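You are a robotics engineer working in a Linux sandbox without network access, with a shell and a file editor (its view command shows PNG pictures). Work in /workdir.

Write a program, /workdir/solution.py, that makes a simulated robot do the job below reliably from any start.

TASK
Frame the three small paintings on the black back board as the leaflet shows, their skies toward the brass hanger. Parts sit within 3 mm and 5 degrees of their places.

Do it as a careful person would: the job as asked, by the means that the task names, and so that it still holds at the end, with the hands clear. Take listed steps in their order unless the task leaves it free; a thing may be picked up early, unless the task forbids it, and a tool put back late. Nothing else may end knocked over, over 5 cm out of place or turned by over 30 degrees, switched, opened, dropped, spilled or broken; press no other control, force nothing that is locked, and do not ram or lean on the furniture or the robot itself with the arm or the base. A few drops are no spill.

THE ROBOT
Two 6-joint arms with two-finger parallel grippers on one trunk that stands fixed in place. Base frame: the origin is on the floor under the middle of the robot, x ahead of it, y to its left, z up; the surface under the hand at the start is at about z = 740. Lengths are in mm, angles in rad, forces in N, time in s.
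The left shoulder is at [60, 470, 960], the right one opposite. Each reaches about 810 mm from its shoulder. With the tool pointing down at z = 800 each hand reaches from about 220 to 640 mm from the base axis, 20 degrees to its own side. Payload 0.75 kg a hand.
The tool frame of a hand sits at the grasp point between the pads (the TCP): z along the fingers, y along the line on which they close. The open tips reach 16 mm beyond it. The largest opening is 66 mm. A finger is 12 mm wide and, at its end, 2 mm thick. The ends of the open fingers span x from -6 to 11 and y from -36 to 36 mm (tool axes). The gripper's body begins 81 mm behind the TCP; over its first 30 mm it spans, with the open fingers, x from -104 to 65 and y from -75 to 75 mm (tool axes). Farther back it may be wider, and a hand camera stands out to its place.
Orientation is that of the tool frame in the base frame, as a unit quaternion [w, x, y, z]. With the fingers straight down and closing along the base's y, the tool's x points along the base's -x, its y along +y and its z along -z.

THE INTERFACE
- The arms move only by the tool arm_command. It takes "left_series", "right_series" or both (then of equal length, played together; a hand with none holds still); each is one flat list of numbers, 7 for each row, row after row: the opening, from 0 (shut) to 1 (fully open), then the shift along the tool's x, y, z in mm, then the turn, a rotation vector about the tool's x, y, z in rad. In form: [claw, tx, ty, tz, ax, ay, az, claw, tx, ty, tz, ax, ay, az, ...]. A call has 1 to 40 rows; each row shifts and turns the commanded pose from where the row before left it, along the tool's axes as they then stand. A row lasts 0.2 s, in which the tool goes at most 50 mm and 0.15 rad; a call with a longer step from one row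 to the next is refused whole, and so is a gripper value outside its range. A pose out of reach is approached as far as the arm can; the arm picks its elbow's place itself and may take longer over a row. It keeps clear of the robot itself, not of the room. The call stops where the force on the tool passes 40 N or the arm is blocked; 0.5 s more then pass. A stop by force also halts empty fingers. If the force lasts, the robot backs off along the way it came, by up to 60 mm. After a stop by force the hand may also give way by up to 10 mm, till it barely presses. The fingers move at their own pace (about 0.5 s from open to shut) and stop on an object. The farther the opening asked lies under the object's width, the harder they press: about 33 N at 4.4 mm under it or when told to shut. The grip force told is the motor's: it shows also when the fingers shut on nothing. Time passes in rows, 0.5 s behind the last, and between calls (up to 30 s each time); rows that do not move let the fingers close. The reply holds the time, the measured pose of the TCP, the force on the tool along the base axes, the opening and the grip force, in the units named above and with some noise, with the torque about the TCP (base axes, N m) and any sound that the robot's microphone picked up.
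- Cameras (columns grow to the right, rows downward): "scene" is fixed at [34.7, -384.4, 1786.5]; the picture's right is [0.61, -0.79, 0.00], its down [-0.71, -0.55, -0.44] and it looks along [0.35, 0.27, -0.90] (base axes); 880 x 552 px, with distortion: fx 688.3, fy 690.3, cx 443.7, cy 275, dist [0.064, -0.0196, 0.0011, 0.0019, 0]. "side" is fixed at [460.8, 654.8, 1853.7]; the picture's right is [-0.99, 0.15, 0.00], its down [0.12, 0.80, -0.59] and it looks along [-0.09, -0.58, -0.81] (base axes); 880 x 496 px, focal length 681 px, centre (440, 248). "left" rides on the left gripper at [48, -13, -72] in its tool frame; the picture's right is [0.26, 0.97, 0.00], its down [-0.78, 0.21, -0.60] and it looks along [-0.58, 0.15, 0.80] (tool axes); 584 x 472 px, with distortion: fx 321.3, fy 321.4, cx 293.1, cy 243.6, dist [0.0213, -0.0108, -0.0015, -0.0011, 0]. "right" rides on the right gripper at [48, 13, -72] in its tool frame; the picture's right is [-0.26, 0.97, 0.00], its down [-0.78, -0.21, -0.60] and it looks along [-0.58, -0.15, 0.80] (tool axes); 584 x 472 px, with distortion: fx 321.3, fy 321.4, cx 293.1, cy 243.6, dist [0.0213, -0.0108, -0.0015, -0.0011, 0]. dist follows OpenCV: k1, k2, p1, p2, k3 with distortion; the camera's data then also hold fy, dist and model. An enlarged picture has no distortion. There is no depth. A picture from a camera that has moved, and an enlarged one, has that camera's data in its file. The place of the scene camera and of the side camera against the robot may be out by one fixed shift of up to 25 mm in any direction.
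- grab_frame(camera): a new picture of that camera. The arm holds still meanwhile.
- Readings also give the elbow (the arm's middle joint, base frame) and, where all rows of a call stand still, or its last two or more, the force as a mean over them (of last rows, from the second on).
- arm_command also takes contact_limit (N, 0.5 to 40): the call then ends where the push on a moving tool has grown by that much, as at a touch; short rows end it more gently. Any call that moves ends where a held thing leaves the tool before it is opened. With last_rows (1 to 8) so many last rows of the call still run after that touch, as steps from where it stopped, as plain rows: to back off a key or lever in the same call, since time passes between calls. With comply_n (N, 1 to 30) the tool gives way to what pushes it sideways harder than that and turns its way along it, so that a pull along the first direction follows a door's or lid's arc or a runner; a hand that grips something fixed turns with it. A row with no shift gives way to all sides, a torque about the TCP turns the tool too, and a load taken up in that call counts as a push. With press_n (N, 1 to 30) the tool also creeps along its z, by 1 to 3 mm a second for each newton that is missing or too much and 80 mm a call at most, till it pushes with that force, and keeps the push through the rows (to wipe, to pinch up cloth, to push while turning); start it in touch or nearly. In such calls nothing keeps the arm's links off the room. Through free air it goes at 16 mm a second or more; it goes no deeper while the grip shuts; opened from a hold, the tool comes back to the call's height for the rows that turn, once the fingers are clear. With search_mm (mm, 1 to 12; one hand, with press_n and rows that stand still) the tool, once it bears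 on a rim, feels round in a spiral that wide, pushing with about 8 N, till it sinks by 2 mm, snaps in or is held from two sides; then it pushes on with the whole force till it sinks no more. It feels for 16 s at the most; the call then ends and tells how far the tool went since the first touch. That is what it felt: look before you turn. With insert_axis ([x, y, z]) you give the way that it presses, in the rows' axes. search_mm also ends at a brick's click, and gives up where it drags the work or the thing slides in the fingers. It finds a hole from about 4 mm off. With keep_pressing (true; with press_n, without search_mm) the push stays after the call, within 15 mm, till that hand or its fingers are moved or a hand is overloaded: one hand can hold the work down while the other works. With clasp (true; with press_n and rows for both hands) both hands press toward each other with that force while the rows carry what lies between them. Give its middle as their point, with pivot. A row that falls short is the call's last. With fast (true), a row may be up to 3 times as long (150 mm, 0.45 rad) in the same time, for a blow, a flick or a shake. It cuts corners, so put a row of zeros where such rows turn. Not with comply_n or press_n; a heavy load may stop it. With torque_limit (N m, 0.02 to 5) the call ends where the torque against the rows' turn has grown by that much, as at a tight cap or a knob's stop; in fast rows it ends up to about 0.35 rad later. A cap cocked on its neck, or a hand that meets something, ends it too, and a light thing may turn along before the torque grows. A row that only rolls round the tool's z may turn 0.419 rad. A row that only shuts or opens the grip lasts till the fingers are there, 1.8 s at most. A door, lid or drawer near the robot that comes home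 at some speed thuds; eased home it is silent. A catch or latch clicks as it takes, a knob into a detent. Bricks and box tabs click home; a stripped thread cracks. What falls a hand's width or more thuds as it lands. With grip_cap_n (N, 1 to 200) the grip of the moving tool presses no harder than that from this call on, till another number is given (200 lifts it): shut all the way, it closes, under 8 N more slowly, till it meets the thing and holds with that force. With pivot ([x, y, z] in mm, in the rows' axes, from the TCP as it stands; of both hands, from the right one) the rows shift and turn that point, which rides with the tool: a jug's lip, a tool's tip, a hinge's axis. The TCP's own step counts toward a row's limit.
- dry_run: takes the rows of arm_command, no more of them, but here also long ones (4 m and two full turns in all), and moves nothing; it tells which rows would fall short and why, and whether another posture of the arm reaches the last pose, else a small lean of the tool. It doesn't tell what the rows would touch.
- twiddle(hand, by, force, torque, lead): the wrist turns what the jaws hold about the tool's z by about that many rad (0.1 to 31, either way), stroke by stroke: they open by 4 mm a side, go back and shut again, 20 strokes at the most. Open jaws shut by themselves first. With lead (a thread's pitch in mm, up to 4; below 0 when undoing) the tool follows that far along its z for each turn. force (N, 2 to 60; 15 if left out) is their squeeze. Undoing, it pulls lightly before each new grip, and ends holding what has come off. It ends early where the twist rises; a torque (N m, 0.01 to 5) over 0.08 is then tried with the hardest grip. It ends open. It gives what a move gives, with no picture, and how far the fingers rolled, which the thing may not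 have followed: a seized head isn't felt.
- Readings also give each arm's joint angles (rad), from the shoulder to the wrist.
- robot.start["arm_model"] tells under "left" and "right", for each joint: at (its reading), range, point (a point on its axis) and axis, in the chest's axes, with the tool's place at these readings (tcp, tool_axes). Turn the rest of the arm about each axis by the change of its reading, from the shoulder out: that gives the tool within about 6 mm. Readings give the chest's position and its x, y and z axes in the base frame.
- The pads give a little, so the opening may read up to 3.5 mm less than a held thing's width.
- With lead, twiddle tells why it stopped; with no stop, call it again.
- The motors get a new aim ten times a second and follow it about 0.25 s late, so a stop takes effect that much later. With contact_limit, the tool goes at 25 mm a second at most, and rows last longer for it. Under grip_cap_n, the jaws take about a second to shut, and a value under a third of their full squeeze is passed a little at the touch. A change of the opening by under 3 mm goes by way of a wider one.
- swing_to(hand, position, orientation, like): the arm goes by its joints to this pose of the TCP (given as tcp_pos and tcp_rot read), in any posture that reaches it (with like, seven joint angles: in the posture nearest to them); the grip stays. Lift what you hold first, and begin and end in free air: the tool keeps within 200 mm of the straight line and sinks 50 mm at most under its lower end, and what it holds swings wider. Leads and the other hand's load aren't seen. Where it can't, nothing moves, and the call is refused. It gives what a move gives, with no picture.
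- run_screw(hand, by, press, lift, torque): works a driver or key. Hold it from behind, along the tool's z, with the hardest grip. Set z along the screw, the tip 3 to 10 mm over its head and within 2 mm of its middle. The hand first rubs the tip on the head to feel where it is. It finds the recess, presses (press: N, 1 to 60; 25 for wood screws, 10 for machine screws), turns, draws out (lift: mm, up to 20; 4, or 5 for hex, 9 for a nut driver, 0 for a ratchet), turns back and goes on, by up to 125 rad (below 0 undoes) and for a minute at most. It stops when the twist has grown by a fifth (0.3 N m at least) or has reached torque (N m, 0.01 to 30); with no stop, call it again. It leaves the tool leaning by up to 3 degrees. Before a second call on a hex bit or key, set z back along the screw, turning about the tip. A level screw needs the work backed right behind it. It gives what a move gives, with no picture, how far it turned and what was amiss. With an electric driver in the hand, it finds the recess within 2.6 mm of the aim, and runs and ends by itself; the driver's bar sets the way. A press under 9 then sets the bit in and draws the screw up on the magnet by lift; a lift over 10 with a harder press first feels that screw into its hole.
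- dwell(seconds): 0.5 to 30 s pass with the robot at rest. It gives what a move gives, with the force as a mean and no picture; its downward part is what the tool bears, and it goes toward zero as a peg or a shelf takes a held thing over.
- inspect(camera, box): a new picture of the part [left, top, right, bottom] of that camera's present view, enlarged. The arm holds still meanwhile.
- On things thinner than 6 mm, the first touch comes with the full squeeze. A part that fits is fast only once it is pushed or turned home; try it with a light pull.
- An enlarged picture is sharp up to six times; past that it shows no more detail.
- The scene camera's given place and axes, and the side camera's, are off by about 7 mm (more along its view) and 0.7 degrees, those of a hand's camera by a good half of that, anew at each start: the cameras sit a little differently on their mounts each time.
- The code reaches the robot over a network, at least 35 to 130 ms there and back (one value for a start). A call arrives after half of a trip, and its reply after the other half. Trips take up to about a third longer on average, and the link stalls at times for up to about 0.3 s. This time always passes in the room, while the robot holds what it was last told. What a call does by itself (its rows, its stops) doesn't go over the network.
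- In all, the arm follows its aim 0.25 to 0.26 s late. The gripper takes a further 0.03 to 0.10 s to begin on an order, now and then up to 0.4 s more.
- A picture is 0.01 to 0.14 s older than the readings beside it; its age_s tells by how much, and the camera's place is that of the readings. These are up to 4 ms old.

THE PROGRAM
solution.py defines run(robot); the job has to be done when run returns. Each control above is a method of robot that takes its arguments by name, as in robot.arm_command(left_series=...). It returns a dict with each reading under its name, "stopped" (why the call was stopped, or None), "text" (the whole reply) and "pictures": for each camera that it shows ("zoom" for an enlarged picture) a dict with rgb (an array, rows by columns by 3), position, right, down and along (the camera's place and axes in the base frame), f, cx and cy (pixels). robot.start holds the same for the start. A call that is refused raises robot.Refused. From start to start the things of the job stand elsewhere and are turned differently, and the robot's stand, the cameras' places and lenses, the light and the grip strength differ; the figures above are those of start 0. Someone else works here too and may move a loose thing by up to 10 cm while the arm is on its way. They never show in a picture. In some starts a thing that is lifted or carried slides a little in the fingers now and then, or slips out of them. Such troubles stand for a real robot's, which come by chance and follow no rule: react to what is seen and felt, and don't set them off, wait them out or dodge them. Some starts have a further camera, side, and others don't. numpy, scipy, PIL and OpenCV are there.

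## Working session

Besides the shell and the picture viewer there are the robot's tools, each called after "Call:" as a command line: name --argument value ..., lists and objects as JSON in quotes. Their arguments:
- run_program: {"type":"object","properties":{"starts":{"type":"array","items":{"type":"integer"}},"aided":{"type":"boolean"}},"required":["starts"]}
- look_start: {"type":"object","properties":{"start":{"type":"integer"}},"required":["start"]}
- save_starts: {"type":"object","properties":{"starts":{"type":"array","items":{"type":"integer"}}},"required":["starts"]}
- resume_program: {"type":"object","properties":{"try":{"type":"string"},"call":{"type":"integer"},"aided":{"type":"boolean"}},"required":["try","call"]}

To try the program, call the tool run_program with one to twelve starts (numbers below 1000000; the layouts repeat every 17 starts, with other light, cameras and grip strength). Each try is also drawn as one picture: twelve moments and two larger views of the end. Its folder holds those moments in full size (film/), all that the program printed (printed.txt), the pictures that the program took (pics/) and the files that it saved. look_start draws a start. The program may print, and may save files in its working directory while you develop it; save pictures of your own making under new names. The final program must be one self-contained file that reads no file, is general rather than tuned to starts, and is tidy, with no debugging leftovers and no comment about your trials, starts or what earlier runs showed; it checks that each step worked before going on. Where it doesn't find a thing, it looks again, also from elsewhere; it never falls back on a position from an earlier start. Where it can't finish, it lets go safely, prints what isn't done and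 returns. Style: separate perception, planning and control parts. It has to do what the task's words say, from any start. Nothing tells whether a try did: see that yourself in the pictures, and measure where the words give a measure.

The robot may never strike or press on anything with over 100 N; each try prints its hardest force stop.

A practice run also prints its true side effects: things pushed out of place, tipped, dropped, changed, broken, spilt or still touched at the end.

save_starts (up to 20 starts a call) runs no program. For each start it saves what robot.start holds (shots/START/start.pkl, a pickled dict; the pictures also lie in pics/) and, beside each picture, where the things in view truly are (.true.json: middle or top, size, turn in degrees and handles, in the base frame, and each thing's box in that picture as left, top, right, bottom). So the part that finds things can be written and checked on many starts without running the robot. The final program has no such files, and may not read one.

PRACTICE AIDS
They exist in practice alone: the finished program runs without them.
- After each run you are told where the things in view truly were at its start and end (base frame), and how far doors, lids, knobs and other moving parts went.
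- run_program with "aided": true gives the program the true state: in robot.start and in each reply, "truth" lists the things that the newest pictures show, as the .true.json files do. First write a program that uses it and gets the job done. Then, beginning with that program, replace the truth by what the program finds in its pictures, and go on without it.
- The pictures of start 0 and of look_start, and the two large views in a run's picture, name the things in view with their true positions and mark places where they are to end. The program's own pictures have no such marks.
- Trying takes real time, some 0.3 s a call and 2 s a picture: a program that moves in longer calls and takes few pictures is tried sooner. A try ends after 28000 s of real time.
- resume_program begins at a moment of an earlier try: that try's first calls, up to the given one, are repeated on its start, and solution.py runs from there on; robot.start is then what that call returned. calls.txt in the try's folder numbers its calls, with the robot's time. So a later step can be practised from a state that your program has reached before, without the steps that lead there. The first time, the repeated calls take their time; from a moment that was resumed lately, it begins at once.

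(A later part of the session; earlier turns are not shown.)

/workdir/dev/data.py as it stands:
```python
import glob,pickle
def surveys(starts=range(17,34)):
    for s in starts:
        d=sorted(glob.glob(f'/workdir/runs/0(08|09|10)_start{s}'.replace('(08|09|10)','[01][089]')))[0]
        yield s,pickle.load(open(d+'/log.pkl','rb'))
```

Call:
run_program --starts '[90,91,92,93,94,95,96,97,98,99,100,101]'

```text
start 90: the program ran to its end; ended at 1018 s after 664 calls; force stops 0; side effects: none; picture: runs/040_start90/film.png
truly, at the start (base frame, mm): back board middle [539.0, -155.0, 750.0], turned 22.0 degrees; forest painting middle [536.0, 91.0, 749.0], turned -61.0 degrees; lake painting middle [528.0, 217.0, 749.0], turned 77.0 degrees; field painting middle [674.0, 256.0, 749.0], turned 96.0 degrees; long frame moulding middle [517.0, 14.0, 751.0], turned -178.0 degrees; long frame moulding middle [580.0, -532.0, 751.0], turned 23.0 degrees; short frame moulding middle [540.0, -329.0, 751.0], turned 4.0 degrees; short frame moulding middle [427.0, -425.0, 751.0], turned -12.0 degrees
truly, at the end (base frame, mm): back board middle [469.0, -191.0, 750.0], turned 0.0 degrees; forest painting middle [399.0, -204.0, 760.0], turned 0.0 degrees; lake painting middle [469.0, -204.0, 760.0], turned 0.0 degrees; field painting middle [539.0, -204.0, 760.0], turned 0.0 degrees; long frame moulding middle [469.0, -131.0, 762.0], turned 180.0 degrees; long frame moulding middle [468.0, -277.0, 762.0], turned 0.0 degrees; short frame moulding middle [346.0, -204.0, 762.0], turned -90.0 degrees; short frame moulding middle [591.0, -204.0, 762.0], turned 90.0 degrees; grooved ledge middle [435.0, -815.0, 748.0], turned -88.0 degrees
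Setback: the right arm was stopped: stopped in row 26 (right hand): the held thing left the tool; the commanded pose is now the measured one.
Setback: the right arm was stopped: stopped in row 2 (right hand): the held thing left the tool; the commanded pose is now the measured one.
The triptych is framed.

start 91: the program ran to its end; ended at 869 s after 566 calls; force stops 0; side effects: none; picture: runs/040_start91/film.png
truly, at the start (base frame, mm): back board middle [522.0, -46.0, 750.0], turned -85.0 degrees; forest painting middle [443.0, 222.0, 749.0], turned 83.0 degrees; lake painting middle [375.0, 339.0, 749.0], turned 138.0 degrees; field painting middle [522.0, 360.0, 749.0], turned 58.0 degrees; long frame moulding middle [316.0, 30.0, 751.0], turned -87.0 degrees; long frame moulding middle [379.0, -429.0, 751.0], turned 130.0 degrees; short frame moulding middle [504.0, -232.0, 751.0], turned -5.0 degrees; short frame moulding middle [357.0, -213.0, 751.0], turned 86.0 degrees; leaflet middle [771.0, -112.0, 873.0], turned -84.0 degrees
truly, at the end (base frame, mm): back board middle [502.0, 16.0, 750.0], turned -106.0 degrees; forest painting middle [508.0, 87.0, 760.0], turned -106.0 degrees; lake painting middle [489.0, 19.0, 760.0], turned -106.0 degrees; field painting middle [470.0, -48.0, 760.0], turned -106.0 degrees; long frame moulding middle [419.0, 39.0, 762.0], turned -106.0 degrees; long frame moulding middle [559.0, -1.0, 762.0], turned 74.0 degrees; short frame moulding middle [456.0, -98.0, 762.0], turned -16.0 degrees; short frame moulding middle [522.0, 136.0, 762.0], turned 164.0 degrees; grooved ledge middle [385.0, -715.0, 748.0], turned -88.0 degrees; square collar middle [475.0, -650.0, 753.0], turned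 -97.0 degrees; square collar middle [475.0, -715.0, 753.0], turned -83.0 degrees
Setback: the long moulding is not where it was seen.
Setback: the right arm was stopped: stopped in row 3 (right hand): the held thing left the tool; the commanded pose is now the measured one.
Setback: the left arm was stopped: stopped in row 3 (left hand): the held thing left the tool; the commanded pose is now the measured one.
The triptych is framed.

start 92: the program ran to its end; ended at 764 s after 485 calls; force stops 0; side effects: none; picture: runs/040_start92/film.png
truly, at the start (base frame, mm): back board middle [541.0, -25.0, 750.0], turned -97.0 degrees; forest painting middle [532.0, 197.0, 749.0], turned -110.0 degrees; lake painting middle [381.0, 198.0, 749.0], turned -124.0 degrees; field painting middle [687.0, 288.0, 749.0], turned -119.0 degrees; long frame moulding middle [346.0, -64.0, 751.0], turned 69.0 degrees; long frame moulding middle [583.0, -374.0, 751.0], turned -7.0 degrees; short frame moulding middle [542.0, -212.0, 751.0], turned -180.0 degrees; short frame moulding middle [419.0, -292.0, 751.0], turned 18.0 degrees
truly, at the end (base frame, mm): back board middle [481.0, -11.0, 750.0], turned -119.0 degrees; forest painting middle [503.0, 56.0, 760.0], turned -119.0 degrees; lake painting middle [469.0, -4.0, 760.0], turned -120.0 degrees; field painting middle [435.0, -66.0, 760.0], turned -119.0 degrees; long frame moulding middle [406.0, 31.0, 762.0], turned -119.0 degrees; long frame moulding middle [533.0, -40.0, 762.0], turned 61.0 degrees; short frame moulding middle [410.0, -111.0, 762.0], turned -29.0 degrees; short frame moulding middle [529.0, 101.0, 762.0], turned 151.0 degrees; grooved ledge middle [385.0, -715.0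, 748.0], turned -88.0 degrees
The triptych is framed.

start 93: the program ran to its end; ended at 832 s after 543 calls; force stops 0; side effects: none; picture: runs/040_start93/film.png
truly, at the start (base frame, mm): back board middle [528.0, -69.0, 750.0], turned -85.0 degrees; forest painting middle [426.0, 172.0, 749.0], turned -151.0 degrees; lake painting middle [454.0, 291.0, 749.0], turned 89.0 degrees; field painting middle [580.0, 265.0, 749.0], turned 152.0 degrees; long frame moulding middle [319.0, -101.0, 751.0], turned -83.0 degrees; long frame moulding middle [428.0, -437.0, 751.0], turned -176.0 degrees; short frame moulding middle [470.0, -295.0, 751.0], turned 4.0 degrees; short frame moulding middle [536.0, -378.0, 751.0], turned 4.0 degrees; leaflet middle [793.0, -151.0, 873.0], turned -97.0 degrees
truly, at the end (base frame, mm): back board middle [469.0, -102.0, 750.0], turned -91.0 degrees; forest painting middle [458.0, -32.0, 760.0], turned -91.0 degrees; lake painting middle [456.0, -102.0, 760.0], turned -91.0 degrees; field painting middle [454.0, -172.0, 760.0], turned -91.0 degrees; long frame moulding middle [383.0, -100.0, 762.0], turned -91.0 degrees; long frame moulding middle [529.0, -104.0, 762.0], turned 88.0 degrees; short frame moulding middle [453.0, -224.0, 762.0], turned -1.0 degrees; short frame moulding middle [459.0, 20.0, 762.0], turned 179.0 degrees; grooved ledge middle [385.0, -765.0, 748.0], turned -88.0 degrees; square collar middle [475.0, -700.0, 753.0], turned -97.0 degrees; square collar middle [475.0, -765.0, 753.0], turned -83.0 degrees
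The triptych is framed.

start 94: the program ran to its end; ended at 1223 s after 863 calls; force stops 0; side effects: none; picture: runs/040_start94/film.png
truly, at the start (base frame, mm): back board middle [492.0, -101.0, 750.0], turned -97.0 degrees; forest painting middle [402.0, 180.0, 749.0], turned -25.0 degrees; lake painting middle [373.0, 304.0, 749.0], turned -122.0 degrees; field painting middle [550.0, 193.0, 749.0], turned -72.0 degrees; long frame moulding middle [261.0, -55.0, 751.0], turned -87.0 degrees; long frame moulding middle [318.0, -484.0, 751.0], turned 126.0 degrees; short frame moulding middle [508.0, -276.0, 751.0], turned 3.0 degrees; short frame moulding middle [344.0, -190.0, 751.0], turned -87.0 degrees
truly, at the end (base frame, mm): back board middle [490.0, -116.0, 750.0], turned -95.0 degrees; forest painting middle [483.0, -46.0, 760.0], turned -95.0 degrees; lake painting middle [477.0, -115.0, 760.0], turned -95.0 degrees; field painting middle [471.0, -185.0, 760.0], turned -95.0 degrees; long frame moulding middle [549.0, -121.0, 762.0], turned 85.0 degrees; long frame moulding middle [403.0, -110.0, 768.0], turned -94.0 degrees; short frame moulding middle [467.0, -237.0, 762.0], turned -4.0 degrees; short frame moulding middle [487.0, 6.0, 762.0], turned 175.0 degrees; grooved ledge middle [335.0, -765.0, 748.0], turned -88.0 degrees; square collar middle [425.0, -700.0, 753.0], turned -97.0 degrees; square collar middle [425.0, -765.0, 753.0], turned -83.0 degrees; easel post middle [525.0, -725.0, 851.0], turned -90.0 degrees; easel post middle [525.0, -795.0, 851.0], turned -90.0 degrees
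Setback: the short moulding does not sit at its place.
Setback: the short moulding is not in the hand as it was.
The triptych is framed.

start 95: the program ran to its end; ended at 851 s after 551 calls; force stops 0; side effects: none; picture: runs/040_start95/film.png
truly, at the start (base frame, mm): back board middle [512.0, -86.0, 750.0], turned -86.0 degrees; forest painting middle [503.0, 112.0, 749.0], turned 79.0 degrees; lake painting middle [443.0, 262.0, 749.0], turned -51.0 degrees; field painting middle [698.0, 190.0, 749.0], turned -66.0 degrees; long frame moulding middle [342.0, -80.0, 751.0], turned -87.0 degrees; long frame moulding middle [559.0, -489.0, 751.0], turned 34.0 degrees; short frame moulding middle [468.0, -288.0, 751.0], turned 9.0 degrees; short frame moulding middle [434.0, -373.0, 751.0], turned 2.0 degrees
truly, at the end (base frame, mm): back board middle [410.0, -82.0, 750.0], turned -5.0 degrees; forest painting middle [338.0, -88.0, 760.0], turned -5.0 degrees; lake painting middle [408.0, -95.0, 760.0], turned -5.0 degrees; field painting middle [478.0, -101.0, 760.0], turned -5.0 degrees; long frame moulding middle [415.0, -22.0, 762.0], turned 175.0 degrees; long frame moulding middle [401.0, -167.0, 762.0], turned -5.0 degrees; short frame moulding middle [287.0, -83.0, 762.0], turned -95.0 degrees; short frame moulding middle [530.0, -106.0, 762.0], turned 85.0 degrees; grooved ledge middle [385.0, -765.0, 748.0], turned -88.0 degrees; square collar middle [475.0, -700.0, 753.0], turned -97.0 degrees; square collar middle [475.0, -765.0, 753.0], turned -83.0 degrees
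Setback: the left arm was stopped: stopped in row 40 (left hand): the held thing left the tool; the commanded pose is now the measured one.
The triptych is framed.

start 96: the program ran to its end; ended at 1000 s after 625 calls; force stops 0; side effects: none; picture: runs/040_start96/film.png
truly, at the start (base frame, mm): back board middle [503.0, -124.0, 750.0], turned 15.0 degrees; forest painting middle [416.0, 248.0, 749.0], turned 99.0 degrees; lake painting middle [460.0, 140.0, 749.0], turned 171.0 degrees; field painting middle [569.0, 90.0, 749.0], turned 120.0 degrees; long frame moulding middle [309.0, -44.0, 751.0], turned -96.0 degrees; long frame moulding middle [458.0, -573.0, 751.0], turned -33.0 degrees; short frame moulding middle [454.0, -314.0, 751.0], turned 175.0 degrees; short frame moulding middle [466.0, -444.0, 751.0], turned -14.0 degrees
truly, at the end (base frame, mm): back board middle [481.0, -155.0, 750.0], turned -12.0 degrees; forest painting middle [409.0, -154.0, 760.0], turned -12.0 degrees; lake painting middle [478.0, -168.0, 760.0], turned -12.0 degrees; field painting middle [546.0, -182.0, 760.0], turned -12.0 degrees; long frame moulding middle [464.0, -239.0, 762.0], turned -12.0 degrees; long frame moulding middle [493.0, -96.0, 762.0], turned 168.0 degrees; short frame moulding middle [359.0, -143.0, 762.0], turned -102.0 degrees; short frame moulding middle [598.0, -192.0, 762.0], turned 78.0 degrees; grooved ledge middle [385.0, -815.0, 748.0], turned -88.0 degrees; square collar middle [475.0, -750.0, 753.0], turned -97.0 degrees
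Setback: the lake painting is not where it was seen.
The triptych is framed.

start 97: the program ran to its end; ended at 837 s after 600 calls; force stops 0; side effects: none; picture: runs/040_start97/film.png
truly, at the start (base frame, mm): back board middle [466.0, 15.0, 750.0], turned 5.0 degrees; forest painting middle [608.0, 204.0, 749.0], turned 105.0 degrees; lake painting middle [407.0, 195.0, 749.0], turned 77.0 degrees; field painting middle [519.0, 321.0, 749.0], turned -151.0 degrees; long frame moulding middle [277.0, -11.0, 751.0], turned -89.0 degrees; long frame moulding middle [489.0, -388.0, 751.0], turned -10.0 degrees; short frame moulding middle [317.0, -274.0, 751.0], turned 89.0 degrees; short frame moulding middle [446.0, -177.0, 751.0], turned 27.0 degrees; leaflet middle [761.0, -138.0, 873.0], turned -85.0 degrees
truly, at the end (base frame, mm): back board middle [434.0, 2.0, 750.0], turned 42.0 degrees; forest painting middle [390.0, -54.0, 760.0], turned 42.0 degrees; lake painting middle [442.0, -8.0, 760.0], turned 42.0 degrees; field painting middle [495.0, 38.0, 760.0], turned 42.0 degrees; long frame moulding middle [394.0, 46.0, 762.0], turned -138.0 degrees; long frame moulding middle [491.0, -62.0, 762.0], turned 42.0 degrees; short frame moulding middle [352.0, -89.0, 762.0], turned -48.0 degrees; short frame moulding middle [533.0, 73.0, 762.0], turned 132.0 degrees; grooved ledge middle [335.0, -715.0, 748.0], turned -88.0 degrees; square collar middle [425.0, -650.0, 753.0], turned -97.0 degrees; square collar middle [425.0, -715.0, 753.0], turned -83.0 degrees; easel post middle [525.0, -675.0, 851.0], turned -90.0 degrees; easel post middle [525.0, -745.0, 851.0], turned -90.0 degrees
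Setback: the long moulding is not where it was seen.
The triptych is framed.

start 98: the program ran to its end; ended at 1056 s after 607 calls; force stops 0; side effects: none; picture: runs/040_start98/film.png
truly, at the start (base frame, mm): back board middle [521.0, -23.0, 750.0], turned -178.0 degrees; forest painting middle [588.0, 179.0, 749.0], turned -2.0 degrees; lake painting middle [421.0, 163.0, 749.0], turned -95.0 degrees; field painting middle [486.0, 288.0, 749.0], turned -168.0 degrees; long frame moulding middle [316.0, -96.0, 751.0], turned 104.0 degrees; long frame moulding middle [439.0, -289.0, 751.0], turned -2.0 degrees; short frame moulding middle [483.0, -199.0, 751.0], turned -177.0 degrees; short frame moulding middle [430.0, -347.0, 751.0], turned 1.0 degrees
truly, at the end (base frame, mm): back board middle [431.0, 74.0, 750.0], turned 93.0 degrees; forest painting middle [448.0, 5.0, 760.0], turned 93.0 degrees; lake painting middle [445.0, 75.0, 760.0], turned 93.0 degrees; field painting middle [441.0, 144.0, 760.0], turned 93.0 degrees; long frame moulding middle [371.0, 71.0, 762.0], turned -87.0 degrees; long frame moulding middle [517.0, 78.0, 762.0], turned 93.0 degrees; short frame moulding middle [450.0, -47.0, 762.0], turned 3.0 degrees; short frame moulding middle [438.0, 197.0, 762.0], turned -177.0 degrees; grooved ledge middle [385.0, -715.0, 748.0], turned -88.0 degrees; square collar middle [475.0, -650.0, 753.0], turned -97.0 degrees; square collar middle [475.0, -715.0, 753.0], turned -83.0 degrees
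Setback: the left arm was stopped: stopped in row 4 (left hand): the held thing left the tool; the commanded pose is now the measured one.
Setback: the left arm was stopped: stopped in row 3 (left hand): the held thing left the tool; the commanded pose is now the measured one.
The triptych is framed.

start 99: the program ran to its end; ended at 945 s after 643 calls; force stops 0; side effects: none; picture: runs/040_start99/film.png
truly, at the start (base frame, mm): back board middle [578.0, -18.0, 750.0], turned -8.0 degrees; forest painting middle [676.0, 188.0, 749.0], turned -24.0 degrees; lake painting middle [549.0, 214.0, 749.0], turned 99.0 degrees; field painting middle [716.0, 349.0, 749.0], turned 22.0 degrees; long frame moulding middle [365.0, -70.0, 751.0], turned -99.0 degrees; long frame moulding middle [480.0, -419.0, 751.0], turned -176.0 degrees; short frame moulding middle [591.0, -231.0, 751.0], turned 30.0 degrees; short frame moulding middle [473.0, -353.0, 751.0], turned 179.0 degrees
truly, at the end (base frame, mm): back board middle [519.0, -204.0, 750.0], turned -12.0 degrees; forest painting middle [448.0, -203.0, 760.0], turned -12.0 degrees; lake painting middle [516.0, -217.0, 760.0], turned -12.0 degrees; field painting middle [585.0, -231.0, 760.0], turned -12.0 degrees; long frame moulding middle [501.0, -289.0, 762.0], turned -12.0 degrees; long frame moulding middle [531.0, -146.0, 762.0], turned 168.0 degrees; short frame moulding middle [397.0, -192.0, 762.0], turned -102.0 degrees; short frame moulding middle [636.0, -242.0, 762.0], turned 78.0 degrees; grooved ledge middle [435.0, -715.0, 748.0], turned -88.0 degrees
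The triptych is framed.

start 100: the program ran to its end; ended at 844 s after 548 calls; force stops 0; side effects: none; picture: runs/040_start100/film.png
truly, at the start (base frame, mm): back board middle [492.0, -38.0, 750.0], turned -75.0 degrees; forest painting middle [539.0, 206.0, 749.0], turned 69.0 degrees; lake painting middle [347.0, 246.0, 749.0], turned -77.0 degrees; field painting middle [498.0, 361.0, 749.0], turned -89.0 degrees; long frame moulding middle [313.0, 1.0, 751.0], turned -80.0 degrees; long frame moulding middle [579.0, -454.0, 751.0], turned -112.0 degrees; short frame moulding middle [385.0, -231.0, 751.0], turned 6.0 degrees; short frame moulding middle [413.0, -320.0, 751.0], turned -6.0 degrees
truly, at the end (base frame, mm): back board middle [451.0, 76.0, 750.0], turned -76.0 degrees; forest painting middle [421.0, 141.0, 760.0], turned -75.0 degrees; lake painting middle [438.0, 73.0, 760.0], turned -76.0 degrees; field painting middle [456.0, 5.0, 760.0], turned -76.0 degrees; long frame moulding middle [367.0, 55.0, 762.0], turned -76.0 degrees; long frame moulding middle [509.0, 91.0, 762.0], turned 104.0 degrees; short frame moulding middle [408.0, 191.0, 762.0], turned -165.0 degrees; short frame moulding middle [468.0, -45.0, 762.0], turned 14.0 degrees; grooved ledge middle [385.0, -715.0, 748.0], turned -88.0 degrees; square collar middle [475.0, -650.0, 753.0], turned -97.0 degrees; square collar middle [475.0, -715.0, 753.0], turned -83.0 degrees
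The triptych is framed.

start 101: the program ran to its end; ended at 746 s after 478 calls; force stops 0; side effects: none; picture: runs/040_start101/film.png
truly, at the start (base frame, mm): back board middle [475.0, -87.0, 750.0], turned -75.0 degrees; forest painting middle [336.0, 161.0, 749.0], turned -104.0 degrees; lake painting middle [344.0, 271.0, 749.0], turned -161.0 degrees; field painting middle [505.0, 286.0, 749.0], turned -47.0 degrees; long frame moulding middle [246.0, -67.0, 751.0], turned 89.0 degrees; long frame moulding middle [405.0, -496.0, 751.0], turned 67.0 degrees; short frame moulding middle [466.0, -297.0, 751.0], turned 3.0 degrees; short frame moulding middle [440.0, -342.0, 751.0], turned 0.0 degrees; leaflet middle [764.0, -31.0, 873.0], turned -88.0 degrees
truly, at the end (base frame, mm): back board middle [440.0, -5.0, 750.0], turned -120.0 degrees; forest painting middle [465.0, 62.0, 760.0], turned -120.0 degrees; lake painting middle [429.0, 1.0, 760.0], turned -120.0 degrees; field painting middle [394.0, -59.0, 760.0], turned -120.0 degrees; long frame moulding middle [492.0, -35.0, 762.0], turned 60.0 degrees; long frame moulding middle [366.0, 38.0, 762.0], turned -120.0 degrees; short frame moulding middle [490.0, 107.0, 762.0], turned 150.0 degrees; short frame moulding middle [368.0, -104.0, 762.0], turned -30.0 degrees; grooved ledge middle [335.0, -765.0, 748.0], turned -88.0 degrees; square collar middle [425.0, -700.0, 753.0], turned -97.0 degrees; square collar middle [425.0, -765.0, 753.0], turned -83.0 degrees; easel post middle [525.0, -725.0, 851.0], turned -90.0 degrees; easel post middle [525.0, -795.0, 851.0], turned -90.0 degrees
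Setback: the lake painting is not where it was seen.
The triptych is framed.
```

```bash
cd /workdir; ls runs/040_start94; ls runs/040_start94/pics | wc -l; ls runs/040_start94/pics | tail -40; tail -5 runs/040_start94/calls.txt | cut -c1-300
```

```text
calls.txt
film
film.png
pics
printed.txt
solution.py
262
761_right.json
761_right.png
768_left.json
768_left.png
770_left.json
770_left.png
804_scene.json
804_scene.png
805_zoom.json
805_zoom.png
806_zoom.json
806_zoom.png
808_left.json
808_left.png
810_left.json
810_left.png
823_left.json
823_left.png
827_left.json
827_left.png
830_left.json
830_left.png
842_left.json
842_left.png
879_left.json
879_left.png
882_left.json
882_left.png
885_left.json
885_left.png
894_left.json
894_left.png
907_left.json
907_left.png
912_left.json
912_left.png
917_scene.json
917_scene.png
918_zoom.json
918_zoom.png
859 1211.7 s arm_command
860 1220.3 s arm_command
861 1222.5 s arm_command
862 1222.5 s grab_frame
863 1222.6 s inspect
```

View /workdir/runs/040_start94/film.png

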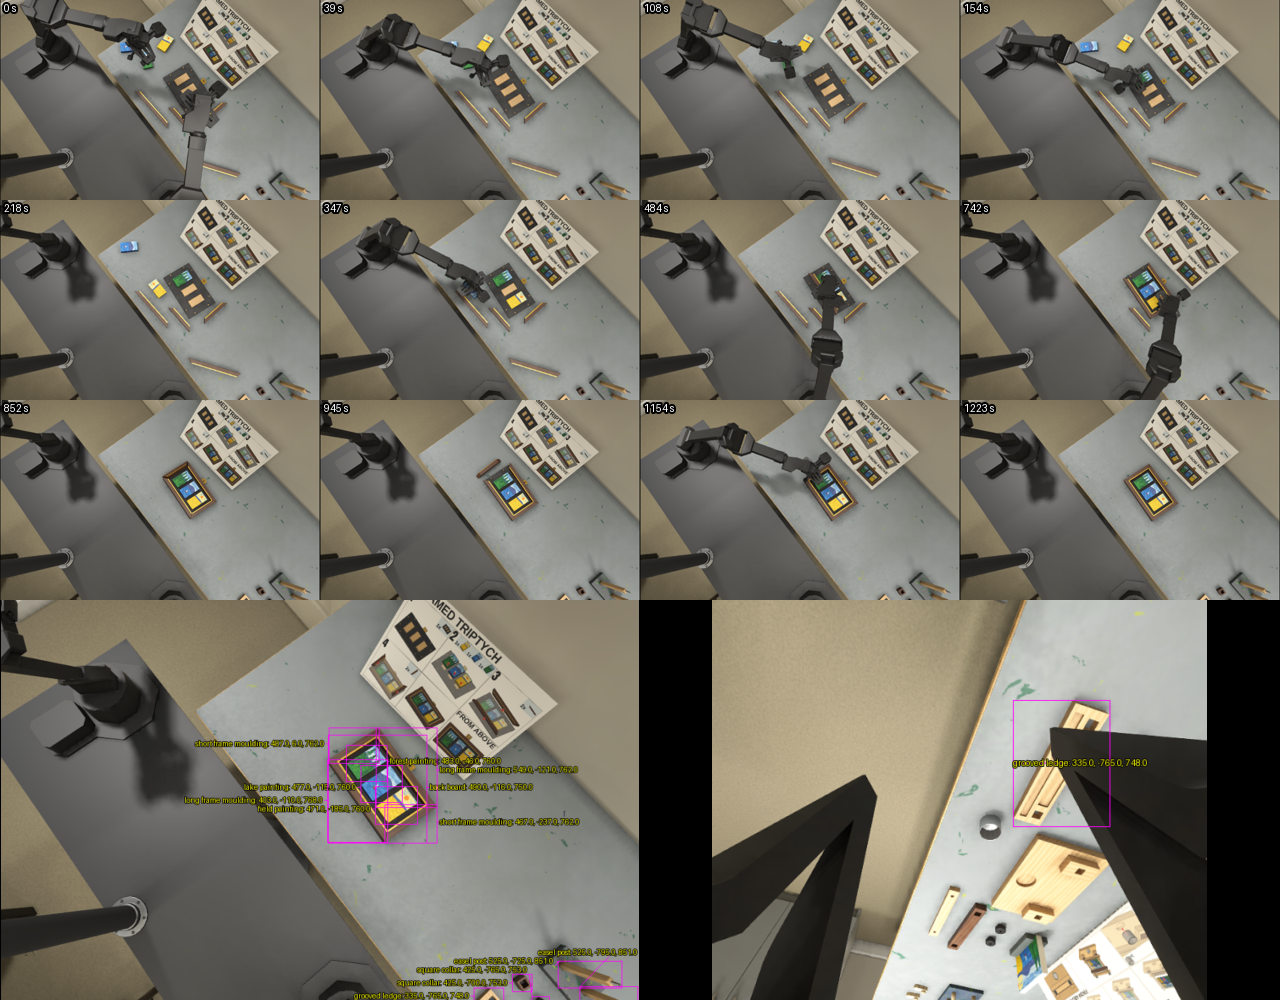

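```bash
cd /workdir; ls runs/040_start94/pics | grep png | sed 's/.png//' | tr '\n' ' '; cat dev/mont.py; cat dev/lib.py; cat dev/t5.py
```

```text
000_left 000_right 000_scene 000_side 006_scene 007_zoom 008_zoom 009_zoom 010_zoom 011_zoom 012_zoom 013_zoom 014_zoom 019_left 022_left 025_left 032_right 034_right 037_right 046_left 049_left 064_left 069_left 072_left 083_left 095_left 101_left 104_left 106_left 120_left 124_left 149_right 152_right 166_right 173_right 176_right 186_right 199_right 205_right 211_left 214_left 229_left 233_left 255_right 257_right 270_right 275_right 278_right 285_right 300_right 305_right 308_right 310_right 324_right 331_right 334_right 341_right 380_right 383_right 386_right 393_right 418_right 422_right 425_right 433_right 465_right 470_right 474_right 476_right 489_right 496_right 499_right 503_right 521_right 526_right 529_right 531_right 543_right 547_right 550_right 556_right 568_right 574_right 576_right 578_right 593_right 600_right 603_right 610_right 627_right 632_right 639_scene 640_zoom 641_zoom 645_left 647_left 668_left 673_left 676_left 699_scene 700_zoom 701_zoom 702_zoom 704_right 706_right 708_right 722_right 726_right 729_right 737_right 756_right 761_right 768_left 770_left 804_scene 805_zoom 806_zoom 808_left 810_left 823_left 827_left 830_left 842_left 879_left 882_left 885_left 894_left 907_left 912_left 917_scene 918_zoom import sys,cv2,numpy as np
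out=sys.argv[1]; nc=int(sys.argv[2]); fs=sys.argv[3:]
ims=[cv2.imread(f) for f in fs]
h=max(i.shape[0] for i in ims); w=max(i.shape[1] for i in ims)
T=[]
for f,i in zip(fs,ims):
    t=np.zeros((h,w,3),np.uint8); t[:i.shape[0],:i.shape[1]]=i
    cv2.putText(t,f.split('/')[-1][:-4],(5,16),0,0.5,(0,0,255),1); T.append(t)
while len(T)%nc: T.append(np.zeros((h,w,3),np.uint8))
cv2.imwrite(out,np.vstack([np.hstack(T[k:k+nc]) for k in range(0,len(T),nc)]))
import sys,glob,pickle,time; sys.path.insert(0,'/workdir/dev')
for _f in sorted(glob.glob('/workdir/src/*.py')): exec(compile(open(_f).read(),_f,'exec'))
from data import *
np.set_printoptions(precision=2,suppress=True,linewidth=200)
_s=open('/workdir/dev/geo.py').read(); exec(_s[_s.index('def draw('):_s.index('MOUNTS=')])
def truth_of(tr):
    n=tr['name']; k=BOARD if 'back' in n else LONG if 'long' in n else SHORT if 'short f' in n else {p.name:p for p in PAINTINGS}.get(n)
    if k is None: return None,None
    T=flat_pose(*tr['centre'][:2],tr['foot_top_z'][0],deg(tr['yaw']))
    return k,(T@pose((0,-13,0)) if k is BOARD else T@flat_pose(0,0,0,deg(90)) if k in PAINTINGS else T)
KINDS=(BOARD,FOREST,LAKE,FIELD,LONG,SHORT)
exec(_s[_s.index('def sample_params('):])
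import json
def load_pic(path,name=None):
    d=json.load(open(path[:-4]+'.json')); d=d.get('camera',d)
    d['rgb']=cv2.imread(path)[:,:,::-1]; return Picture(name or path.split('_')[-1][:-4],d)
def run_dir(n): return glob.glob(f'/workdir/runs/{n}_*')[0] if '_' not in str(n) else f'/workdir/runs/{n}'
_SN={}
def snaps(run):
    if run not in _SN: _SN[run]=pickle.load(open(run_dir(run)+'/snaps.pkl','rb'))
    return _SN[run]
def replay(run,call):
    d=run_dir(run); sn=snaps(run)[call]; w=World(); places=[p for step in STEPS for _,p in step]
    for k,v in zip(list(w.value),sn['value']): w.value[k]=v
    w.covariance=np.float64(sn['cov']); w.read_joints=dict(sn['joints']); w.opening=dict(sn['opening'])
    for t,(k,h,p) in zip(w.things,sn['things']): t.known,t.holder,t.place=k,h,None if p is None else places[p]
    for t,r in zip(w.things,sn.get('rolled',[0]*8)): t.kind=([t.kind]+t.kind.rolled)[r]; t.seen_before=call>16
    e=Eyes.__new__(Eyes); e.world=w; e.hints=[]; e.gains=dict(sn['gains']); e.close_up=lambda p,*a:p
    f=[x for x in sorted(glob.glob(d+'/pics/*.png'),key=lambda x:int(x.split('/')[-1].split('_')[0])) if '/000_' not in x][sn['k']-1]
    p=load_pic(f,sn['name']); p.balance(e.gains[p.name]); return e,w,p

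def tilt_of(m): return np.arccos(np.clip(m[2,2],-1,1))
from lib import *
run=sys.argv[1]
for call in map(int,sys.argv[2:]):
    e,w,p=replay(run,call); print(call,p.name,p.focal[0].round(),[t.kind.name for t in w.lost])
    _f=Eyes.fit
    def fit(s,pic,th,kind,at,cov):
        f=_f(s,pic,th,kind,at,cov); T=w.camera(pic)@f.at
        if f.support>0.55 and f.likeness>0.4: print('  ',th.kind.name,([kind.upright]+kind.upright.rolled).index(kind),T[:3,3].round(),np.degrees(yaw_of(T)).round(),'tilt %.0f sup %.2f wk %.2f n %.0f lk %.2f v %.2f'%(np.degrees(tilt_of(T)),f.support,f.weakest,f.count,f.likeness,f.in_view))
        return f
    Eyes.fit=fit; t0=time.time()
    lost=w.lost; e.seek(p); Eyes.fit=_f
    for t in lost: print(' ->',t.kind.name,t.known,([t.kind.upright]+t.kind.upright.rolled).index(t.kind),w.pose_of(t)[:3,3],np.degrees(yaw_of(w.pose_of(t))),'%.1fs'%(time.time()-t0))
```

```bash
cd /workdir; cat src/30_edges.py src/35_search.py
```

```text
# ======================================================================================================
# Perception: pictures and the fitting of shapes to their edges
# ======================================================================================================

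class Picture:
    """A picture with its camera. Pixel coordinates are those of the camera without its distortion."""

    def __init__(self, name, data):
        self.name, self.raw = name, np.asarray(data["rgb"])
        self.balance(np.ones(3))
        self.height, self.width = self.raw.shape[:2]
        self.focal = np.array([data["f"], data.get("fy", data["f"])], float)
        self.centre = np.array([data["cx"], data["cy"]], float)
        self.distortion = np.array(data.get("dist", np.zeros(5)), float)
        axes = Rotation.from_matrix(np.array([data["right"], data["down"], data["along"]], float).T)
        self.told = pose(data["position"], axes.as_matrix())

    def balance(self, gains):
        self.rgb, self.white = self.raw.astype(np.float32) * np.float32(gains), 240 * gains

    def project(self, points):
        return points[..., :2] / np.maximum(points[..., 2:], 1e-3) * self.focal + self.centre

    def rays(self, pixels):
        return np.c_[(pixels - self.centre) / self.focal, np.ones(len(pixels))]

    def distort(self, pixels):
        k1, k2, p1, p2, k3 = self.distortion
        x, y = np.moveaxis(np.clip((pixels - self.centre) / self.focal, -1.6, 1.6), -1, 0)
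        r2 = x * x + y * y
        radial = 1 + r2 * (k1 + r2 * (k2 + r2 * k3))
        bent = np.stack([x * radial + 2 * p1 * x * y + p2 * (r2 + 2 * x * x),
                         y * radial + p1 * (r2 + 2 * y * y) + 2 * p2 * x * y], -1)
        return bent * self.focal + self.centre

    def contains(self, pixels, margin=0.0):
        x, y = np.moveaxis(self.distort(pixels), -1, 0)
        return (x > margin) & (x < self.width - margin) & (y > margin) & (y < self.height - margin)

    def sample(self, pixels):
        """Colours at an array of pixels with two or more leading axes."""
        grid = (self.distort(pixels) - 0.5).astype(np.float32).reshape(pixels.shape[0], -1, 2)
        colours = cv2.remap(self.rgb, grid, None, cv2.INTER_LINEAR, borderMode=cv2.BORDER_REPLICATE)
        return colours.reshape(pixels.shape[:-1] + (3,))


class Body:
    """Solids at a pose in a camera's frame. A cover is a body that only hides others."""

    def __init__(self, solids, at, cover=False):
        self.solids, self.at, self.cover = solids, at, cover


def cast_rays(bodies, rays):
    """For each ray from the camera: depth, body, solid, face and expected colour of what it meets first."""
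    depth = np.full(len(rays), np.inf)
    owner = np.full((len(rays), 3), -1)
    colour = np.tile(np.array(TABLE_COLOUR, float), (len(rays), 1))
    for b, body in enumerate(bodies):
        origin, local = inverse(body.at)[:3, 3], rays @ body.at[:3, :3]
        for s, solid in enumerate(body.solids):
            distance, face = solid.cast(origin, local)
            nearer = np.flatnonzero(distance < depth)
            if len(nearer):
                depth[nearer] = distance[nearer]
                owner[nearer] = np.c_[np.full((len(nearer), 2), (b, s)), face[nearer]]
                colour[nearer] = solid.colour_at(face[nearer], origin + local[nearer] * distance[nearer, None])
    return depth, owner, colour


def edge_points(picture, body, spacing):
    """Points along the body's edges that face the camera: place, direction, length in px, solid and faces."""
    eye = inverse(body.at)[:3, 3]
    found = []
    for s, solid in enumerate(body.solids):
        facing = solid.normals @ eye > solid.offsets
        chosen = facing[solid.edge_faces].any(1)
        for edge, faces in zip(solid.edges[chosen], solid.edge_faces[chosen]):
            ends = apply(body.at, edge)
            if ends[:, 2].max() < 20:
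                continue
            span = np.array([0.0, 1.0])
            if ends[:, 2].min() < 20:
                span[ends[:, 2].argmin()] = (20 - ends[0, 2]) / (ends[1, 2] - ends[0, 2])
                ends = ends[0] + span[:, None] * (ends[1] - ends[0])
            chord = np.diff(picture.project(ends), axis=0)[0]
            length = np.hypot(*chord)
            if length < 1.5:
                continue
            count = int(np.ceil(length / spacing))
            along = (np.arange(count) + 0.5) / count
            along = along * ends[0, 2] / (along * ends[0, 2] + (1 - along) * ends[1, 2])
            points = edge[0] + (span[0] + along * (span[1] - span[0]))[:, None] * (edge[1] - edge[0])
            found.append(np.c_[points, np.tile([*chord / length, length / count, s, *faces], (count, 1))])
    table = np.concatenate(found) if found else np.zeros((0, 9))
    return table[picture.contains(picture.project(apply(body.at, table[:, :3])), 4)]


def colour_metric(colours, grey=0.5):
    """Colour differences with their grey part weakened, since shadows change that part most."""
    return colours - (1 - grey) * colours.mean(-1, keepdims=True)


class EdgeSamples:
    """The visible edge points of some bodies, and how well the picture shows each one at an offset across it.

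    An edge may look as in plain light, as in a glare, burnt out to white, or, by a shadow, agree in its hue alone.
    """

    STEP = 0.5

    def __init__(self, picture, bodies, wanted, reach, spacing=8.0):
        tables = [edge_points(picture, bodies[b], spacing) for b in wanted]
        table = np.concatenate(tables)
        body = np.repeat(wanted, [len(t) for t in tables])
        points = np.concatenate([apply(bodies[b].at, t[:, :3]) for b, t in zip(wanted, tables)])
        pixels, normal = picture.project(points), table[:, [4, 3]] * (1, -1)
        probes = pixels[:, None] + normal[:, None] * np.array([-2.5, -0.4, 0.4, 2.5])[:, None]
        depth, owner, colour = cast_rays(bodies, picture.rays(probes.reshape(-1, 2)))
        depth, owner, colour = depth.reshape(-1, 4), owner.reshape(-1, 4, 3), colour.reshape(-1, 4, 3)
        same_body = owner[..., 0] == body[:, None]
        own = same_body & (owner[..., 1] == table[:, 6:7]) & (owner[..., 2:] == table[:, None, 7:9]).any(-1)
        hidden = ~same_body & (depth < points[:, 2:] - 3)
        expected = colour_metric(colour[:, 2] - colour[:, 1])
        wide = colour_metric(colour[:, 3] - colour[:, 0])
        contrast = np.linalg.norm(expected, axis=1)
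        keep = own[:, 1:3].any(1) & ~hidden.any(1) & (contrast > 14)
        keep &= (expected * wide).sum(1) > 0.3 * contrast ** 2
        blurred = np.linalg.norm(wide - expected, axis=1)[keep] / contrast[keep]
        self.local, self.points = table[keep, :3], points[keep]
        self.pixels, self.normal, self.solid = pixels[keep], normal[keep], table[keep, 6].astype(int)
        self.weight = table[keep, 5] / spacing / (1 + (3 * blurred) ** 2)
        self.clarity = np.clip((colour[keep, 1:3].mean(2).max(1) - 60) / 40, 0.1, 1)
        self.offsets = np.arange(-reach, reach + 0.01, self.STEP)
        self.match = self.exact = np.zeros((keep.sum(), len(self.offsets)))
        if keep.any():
            self.clarity[(picture.sample(probes[keep]) > picture.white).all((1, 2))] = 0.1
            shiny = np.where(owner[..., :1] >= 0, np.minimum(1.5 * colour + 10, 255), colour)
            plain, glaring, burnt = (colours[keep, 2] - colours[keep, 1]
                                     for colours in (colour, shiny, np.minimum(1.8 * colour + 50, 255)))
            change, white = self._change(picture, table[keep, 3:5] * table[keep, 5:6])
            for look, grey, worth in ((plain, 0.5, 1), (glaring, 0.5, 0.8), (plain, 0, 0.7)):
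                self._compare(colour_metric(change, grey), colour_metric(look, grey), worth)
            self._compare(colour_metric(change * white), colour_metric(burnt), 0.8)

    def _change(self, picture, chord):
        """How the picture's colour changes at each offset across each point, and whether it is white near there."""
        across = self.pixels[:, None] + self.normal[:, None] * self.offsets[:, None]
        colours = picture.sample(across[:, :, None] + chord[:, None, None] * np.linspace(-0.4, 0.4, 5)[:, None]).mean(2)
        change = gaussian_filter1d(colours, 0.9 / self.STEP, axis=1, order=1, mode="nearest")
        white = maximum_filter1d((colours > 0.9 * picture.white).all(-1, keepdims=True), 13, axis=1)
        return 4.0 / self.STEP * change * picture.contains(across, 1.5)[..., None], white

    def _compare(self, change, expected, worth):
        """Note the offsets at which the change peaks in the expected way, unless a better match is close by."""
        contrast = np.maximum(np.linalg.norm(expected, axis=1, keepdims=True), 14 if worth == 1 else 30)
        slope = (change * (expected / contrast)[:, None]).sum(-1)
        likeness = np.clip(slope / (np.linalg.norm(change, axis=-1) + 1e-6), 0, 1) ** 3
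        strength = np.clip(slope - 4, 0, None) / (0.5 * contrast)
        padded = np.pad(slope, ((0, 0), (1, 1)), "edge")
        before, after = padded[:, :-2], padded[:, 2:]
        match = worth * ((slope > before) & (slope > after)) * likeness * np.tanh(strength)
        fine = np.clip(0.5 * (before - after) / np.minimum(before - 2 * slope + after, -1e-6), -0.5, 0.5)
        better = match > maximum_filter1d(self.match, 5, axis=1)
        self.match = np.where(better, match, self.match)
        self.exact = np.where(better, self.offsets + self.STEP * fine, self.exact)

    def peaks(self, count=4):
        """Offsets and qualities of the best few edges that the picture shows across each point."""
        index = np.argsort(-self.match, axis=1)[:, :count]
        return np.take_along_axis(self.exact, index, 1), np.take_along_axis(self.match, index, 1)

    def sensitivity(self, picture, frame):
        """How far each point moves across its edge, in px, per unit step of the given frame."""
        scale = self.normal * picture.focal / self.points[:, 2:]
        push = np.c_[scale, -(scale * self.points[:, :2]).sum(1) / self.points[:, 2]] @ frame[:3, :3]
        return np.c_[push, np.cross(apply(inverse(frame), self.points), push)]


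class Fit:
    """A fitted pose in the camera's frame, how far it can be trusted, and how well the edges agree with it.

    The pull is how hard the edges still draw the pose against the prior of the fit.
    The support is the share of all edges that agree; the weakest is the lowest such share among the edges
    that fix the pose along its x or its y. A missing edge in the dark or in a glare counts for little.
    """

    def __init__(self, at, trust=np.zeros((6, 6)), pull=np.zeros(6), samples=None, jacobian=None):
        self.at, self.trust, self.pull, self.samples = at, trust, pull, samples
        self.support, self.weakest, self.count = 0.0, 0.0, 0.0
        if samples is None:
            return
        weight = samples.weight * np.where(samples.agrees, 1, samples.clarity)
        self.count = float(weight @ samples.agrees)
        self.support = self.count / weight.sum()
        weights = weight[:, None] * (jacobian[:, :2] ** 2 > 0.2 * (jacobian[:, :2] ** 2).sum(1, keepdims=True))
        self.weakest = ((samples.agrees @ weights + 1) / (weights.sum(0) + 1)).min()
        floor = spread(0.12, 0.08)
        floor[:3, :3] += np.outer(*[0.003 * inverse(at)[:3, 3]] * 2)
        self.weaken(floor)

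    def weaken(self, covariance):
        """Allow for a further error of the fit."""
        share = np.linalg.inv(np.eye(6) + self.trust @ covariance)
        self.trust, self.pull = share @ self.trust, share @ self.pull

    def apparent_shift(self, other):
        """How far, in mm across the line of sight, the fitted edges lie from where another pose would have them."""
        here, there = apply(self.at, self.samples.local), apply(other, self.samples.local)
        shift = here[:, :2] - there[:, :2] * here[:, 2:] / there[:, 2:]
        across = (shift * self.samples.normal).sum(1) * here[:, 2] / np.linalg.norm(here, axis=1)
        return np.percentile(np.abs(across), 96)


def search_step(samples, jacobian, mean, covariance, reach):
    """The likeliest step by sampling: rounds of candidates, each drawn around the best of the round before."""
    generator = np.random.default_rng(0)
    rows = np.arange(len(jacobian))
    root, prior = np.linalg.cholesky(covariance), np.linalg.inv(covariance)
    elite, scale = mean[None], 1.0
    for width in np.geomspace(max(reach / 5, 1.5), 1.0, 5):
        score = gaussian_filter1d(maximum_filter1d(samples.match, int(2 * width) | 1, axis=1), 2 * width, axis=1)
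        score = np.pad(score * samples.weight[:, None], ((0, 0), (1, 1)))
        noise = generator.standard_normal((1500, len(mean))) @ root.T
        steps = np.r_[elite, elite[generator.integers(len(elite), size=len(noise))] + scale * noise]
        index = np.clip(np.rint((steps @ jacobian.T + reach) / samples.STEP).astype(int) + 1, 0, score.shape[1] - 1)
        total = score[rows, index].sum(1) - 0.25 * (((steps - mean) @ prior) * (steps - mean)).sum(1)
        elite, scale = steps[np.argsort(-total)[:25]], scale * 0.5
    return elite[0]


def refine_step(samples, jacobian, mean, covariance, step, widths):
    """Robust least squares from a starting step, with soft choices between the edges near each point."""
    offsets, quality = samples.peaks()
    prior = np.linalg.inv(covariance)
    for width in np.repeat(widths, 3):
        miss = offsets - (jacobian @ step)[:, None]
        share = quality * np.exp(-0.5 * (miss / width) ** 2)
        share /= share.sum(1, keepdims=True) + 0.08
        weight = samples.weight / max(width, 1.2) ** 2
        information = (jacobian * (weight * share.sum(1))[:, None]).T @ jacobian
        pull = jacobian.T @ (weight * (share * miss).sum(1)) + prior @ (mean - step)
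        step = step + np.linalg.solve(information + prior, pull)
    miss = offsets - (jacobian @ step)[:, None]
    samples.agrees = ((np.abs(miss) < 1.5) & (quality > 0.2)).any(1)
    return step, information, prior @ (step - mean)


def fit_bodies(picture, bodies, wanted, frame, covariance, spacing=8.0):
    """Move the wanted bodies, as one with the given frame, onto their edges in the picture.

    The covariance is that of a step of the frame before the picture is known. The bodies stay where they fit.
    """
    carried = [inverse(frame) @ bodies[b].at for b in wanted]
    current, reach = frame, 8.0
    for stage in range(4):
        samples = EdgeSamples(picture, bodies, wanted, reach, spacing)
        if len(samples.points) < 6:
            return Fit(frame)
        jacobian, mean = samples.sensitivity(picture, current), difference(current, frame)
        if stage == 0:
            reach = float(np.clip(np.ceil(2.5 * np.sqrt(np.percentile(
                ((jacobian @ covariance) * jacobian).sum(1), 75))) + 3, 6, 60))
            samples = EdgeSamples(picture, bodies, wanted, reach, spacing)
        start = search_step(samples, jacobian, mean, covariance, reach) if stage == 0 else np.zeros(6)
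        step, trust, pull = refine_step(samples, jacobian, mean, covariance, start,
                                        ((2.5, 1.5), (2.5, 1.5, 1.0), (1.5, 1.0), (1.0, 0.7))[stage])
        current, reach = nudged(current, step), 8.0 if stage == 0 else 5.0
        for b, relative in zip(wanted, carried):
            bodies[b].at = current @ relative
    return Fit(current, trust, pull, samples, jacobian)


# ======================================================================================================
# Perception: searching a picture for things, and for the free part of the table
# ======================================================================================================

CELL = 4.0
FROM_ABOVE = inverse(pose((0, 0, 1e5), np.diag([1.0, -1, -1])))


def features(colours):
    red, green, blue = np.moveaxis(np.float32(colours) - np.float32(TABLE_COLOUR), -1, 0)
    return np.stack([(red + green + blue) / 4, red - green, 0.8 * (blue - (red + green) / 2)], -1)


def plane_points(frame, xs, ys):
    """A grid in the frame's x-y plane, with x along the columns."""
    x, y = np.meshgrid(xs, ys)
    return apply(frame, np.stack([x, y, np.zeros_like(x)], -1))


def top_view(picture, frame, xs, ys):
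    """The picture as it lies on a plane given in the camera's frame, and where it shows that plane."""
    fine = [np.stack([v - CELL / 4, v + CELL / 4], -1).ravel() for v in (xs, ys)]
    colours = cv2.resize(picture.sample(picture.project(plane_points(frame, *fine))), (len(xs), len(ys)),
                         interpolation=cv2.INTER_AREA)
    points = plane_points(frame, xs, ys)
    return colours, picture.contains(picture.project(points), 1) & (points[..., 2] > 20)


def unexplained(picture, frame, xs, ys, bodies):
    """The features of a top view, wiped out where the known bodies account for them."""
    colours, seen = top_view(picture, frame, xs, ys)
    view = features(colours) * seen[..., None]
    _, owner, expected = cast_rays(bodies, plane_points(frame, xs, ys)[seen])
    rest = 1 - np.exp(-0.5 * (np.linalg.norm(view[seen] - features(expected), axis=1) / 32) ** 4)
    covers = [b for b, body in enumerate(bodies) if body.cover]
    view[seen] *= np.where(owner[:, 0] < 0, 1, rest * ~np.isin(owner[:, 0], covers))[:, None]
    return view


def table_gains(picture, camera, bodies):
    """Gains that give the table its usual colour in this picture, or None if too little of it shows."""
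    x, y = np.meshgrid(np.arange(5.0, picture.width, 10), np.arange(5.0, picture.height, 10))
    pixels = np.c_[x.ravel(), y.ravel()]
    rays = picture.rays(pixels)
    down = rays @ camera[:3, :3].T
    spots = camera[:3, 3] + down * ((TABLE - camera[2, 3]) / np.minimum(down[:, 2:], -1e-3))
    bare = (np.abs(spots[:, 0] - 480) < 200) & (np.abs(spots[:, 1] + 120) < 480) & np.isinf(cast_rays(bodies, rays)[0])
    colours = picture.sample(pixels[:, None])[bare, 0] + 1.0
    colours = colours[(np.ptp(colours, axis=1) < 0.3 * colours.mean(1)) & (colours.mean(1) > 50)]
    return np.array(TABLE_COLOUR) / np.median(colours, 0) if len(colours) > 150 else None


def template_of(kind, load):
    """A kind's features as seen from straight above with a margin of table, less their mean, then a mask.

    The load lists the kinds that sit on it with their places.
    """
    xs, ys = (CELL / 4 * (np.arange(8 * n + 4) - 4 * n - 1.5) for n in np.ceil(kind.bounds / CELL).astype(int) + 3)
    rays = plane_points(FROM_ABOVE, xs, ys).reshape(-1, 3)
    bodies = [Body(kind.solids, FROM_ABOVE)] + [Body(part.solids, FROM_ABOVE @ place) for part, place in load]
    colours = cast_rays(bodies, rays / rays[:, 2:])[2].reshape(len(ys), len(xs), 3)
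    small = cv2.resize(features(colours), (len(xs) // 4, len(ys) // 4), interpolation=cv2.INTER_AREA)
    small = cv2.GaussianBlur(small, (0, 0), 0.6)
    return np.dstack([small - small.mean((0, 1)), np.ones(small.shape[:2], np.float32)])


def correlation(spectra, shape, template, yaw):
    """The normalised correlation of a top view with the template turned by yaw, and by yaw plus half a turn."""
    reach = int(np.hypot(*template.shape[:2]) / 2) + 1
    turn = rot("z", -yaw)[:2, :2]
    middle = (np.array(template.shape[1::-1]) - 1) / 2
    turned = cv2.warpAffine(template, np.c_[turn, middle - turn @ (reach, reach)], (2 * reach + 1,) * 2,
                            flags=cv2.INTER_LINEAR | cv2.WARP_INVERSE_MAP)
    layers = np.zeros((4, *shape), np.float32)
    index = np.arange(-reach, reach + 1)
    layers[:, index[:, None], index] = np.moveaxis(turned, -1, 0)
    own, area = rfft2(layers), turned[..., 3].sum()
    sums = irfft2(spectra * own[3], shape)
    energy = np.maximum(sums[3] - (sums[:3] ** 2).sum(0) / area, 0) + 60 * area
    products = irfft2([(spectra[:3] * own[:3].conj()).sum(0), (spectra[:3] * own[:3]).sum(0)], shape)
    return products / np.sqrt(energy * (turned[..., :3] ** 2).sum())


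def candidates(picture, camera, kind, load, area, bodies):
    """The level poses in the area (x0, x1, y0, y1) at which the picture looks most like a kind, best first."""
    xs, ys = (low - 140 + CELL * np.arange(next_fast_len(int((high - low + 280) / CELL), real=True))
              for low, high in (area[:2], area[2:]))
    view = unexplained(picture, inverse(camera) @ pose((0, 0, TABLE + 16)), xs, ys, bodies)
    shape, view = view.shape[:2], np.moveaxis(cv2.GaussianBlur(view, (0, 0), 0.5), -1, 0)
    spectra = rfft2(np.r_[view, (view ** 2).sum(0, keepdims=True)])
    inside = ((xs >= area[0]) & (xs <= area[1]))[None] & ((ys >= area[2]) & (ys <= area[3]))[:, None]
    template, turn = template_of(kind, load), deg(2.5 if kind.upright is LONG else 5)
    scores = np.stack([correlation(spectra, shape, template, yaw) for yaw in np.arange(0, np.pi - 0.01, turn)], 1)
    scores = scores.reshape(-1, *shape)
    best = scores.max(0) * inside
    rows, columns = np.nonzero((best > 0.25) & (best >= cv2.dilate(best, np.ones((9, 9), np.uint8))))
    order = np.argsort(-best[rows, columns])
    return [flat_pose(xs[column], ys[row], TABLE, turn * scores[:, row, column].argmax())
            for row, column in zip(rows[order], columns[order])]


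def likeness(picture, bodies, index, kind):
    """How well the colours on and around a body agree with its model (1 at best), and the share in view."""
    xs, ys = (np.linspace(-half - 7, half + 7, int(np.clip(half, 14, 36))) for half in kind.bounds)
    pixels = picture.project(plane_points(bodies[index].at @ pose((0, 0, 0.8 * kind.height)), xs, ys)).reshape(-1, 2)
    _, owner, expected = cast_rays(bodies, picture.rays(pixels))
    usable = picture.contains(pixels, 1) & ~np.isin(owner[:, 0], [b for b, body in enumerate(bodies) if body.cover])
    if usable.sum() < 30:
        return 0.0, 0.0
    shown, expected = features(picture.sample(pixels[:, None])[usable, 0]), features(expected[usable])
    shown, expected = shown - shown.mean(0), expected - expected.mean(0)
    return (shown * expected).sum() / (np.linalg.norm(shown) * np.linalg.norm(expected) + 1e-6), usable.mean()


def gilding(picture, samples):
    """From 1 to -1, whether the picture shows gold where a lip or the hanger (the second solid) should be in view."""
    if samples is None or (samples.solid == 1).sum() < 4:
        return 0.0
    across = samples.pixels[:, None] + samples.normal[:, None] * np.arange(-2.0, 3.0)[:, None]
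    colours = picture.sample(across[samples.solid == 1])
    gold, burnt = (colours @ (-0.4, 1.0, -0.6) > 6).any(1), (colours > picture.white).all(-1).any(1)
    return np.where(gold, 1, np.where(burnt, 0, -1)).mean()


def merit(picture, fit):
    """A figure by which fits of different kinds or poses to the same spot can be compared."""
    return fit.support * fit.weakest * fit.likeness * (2 + gilding(picture, fit.samples))


def convinces(fit):
    """Whether a fit proves that the thing is there. Glare takes a moulding's colours, but not its outline."""
    support, weakest = (0.65, 0.6) if fit.kind is fit.kind.upright else (0.8, 0.7)
    outlined = fit.kind.upright in (LONG, SHORT) and min(fit.support, fit.weakest) > 0.85
    shown = fit.count > (12 if fit.in_view > 0.7 else 120)
    return shown and fit.support > support and fit.weakest > weakest and fit.likeness > (0.25 if outlined else 0.55)
```

```bash
cd /workdir; mkdir -p v; P=runs/040_start94/pics; python3 dev/mont.py v/m.png 2 $P/640_zoom.png $P/700_zoom.png $P/805_zoom.png $P/918_zoom.png; python3 dev/mont.py v/m2.png 4 $P/{476,489,496,499,503,521,526,529,531,543,547,550,556,568,574,576}_right.png; python3 -c "
import cv2;i=cv2.imread('/workdir/v/m2.png');cv2.imwrite('/workdir/v/m2.png',cv2.resize(i,None,fx=0.8,fy=0.8,interpolation=cv2.INTER_AREA))"
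```

```text
(no output)
```

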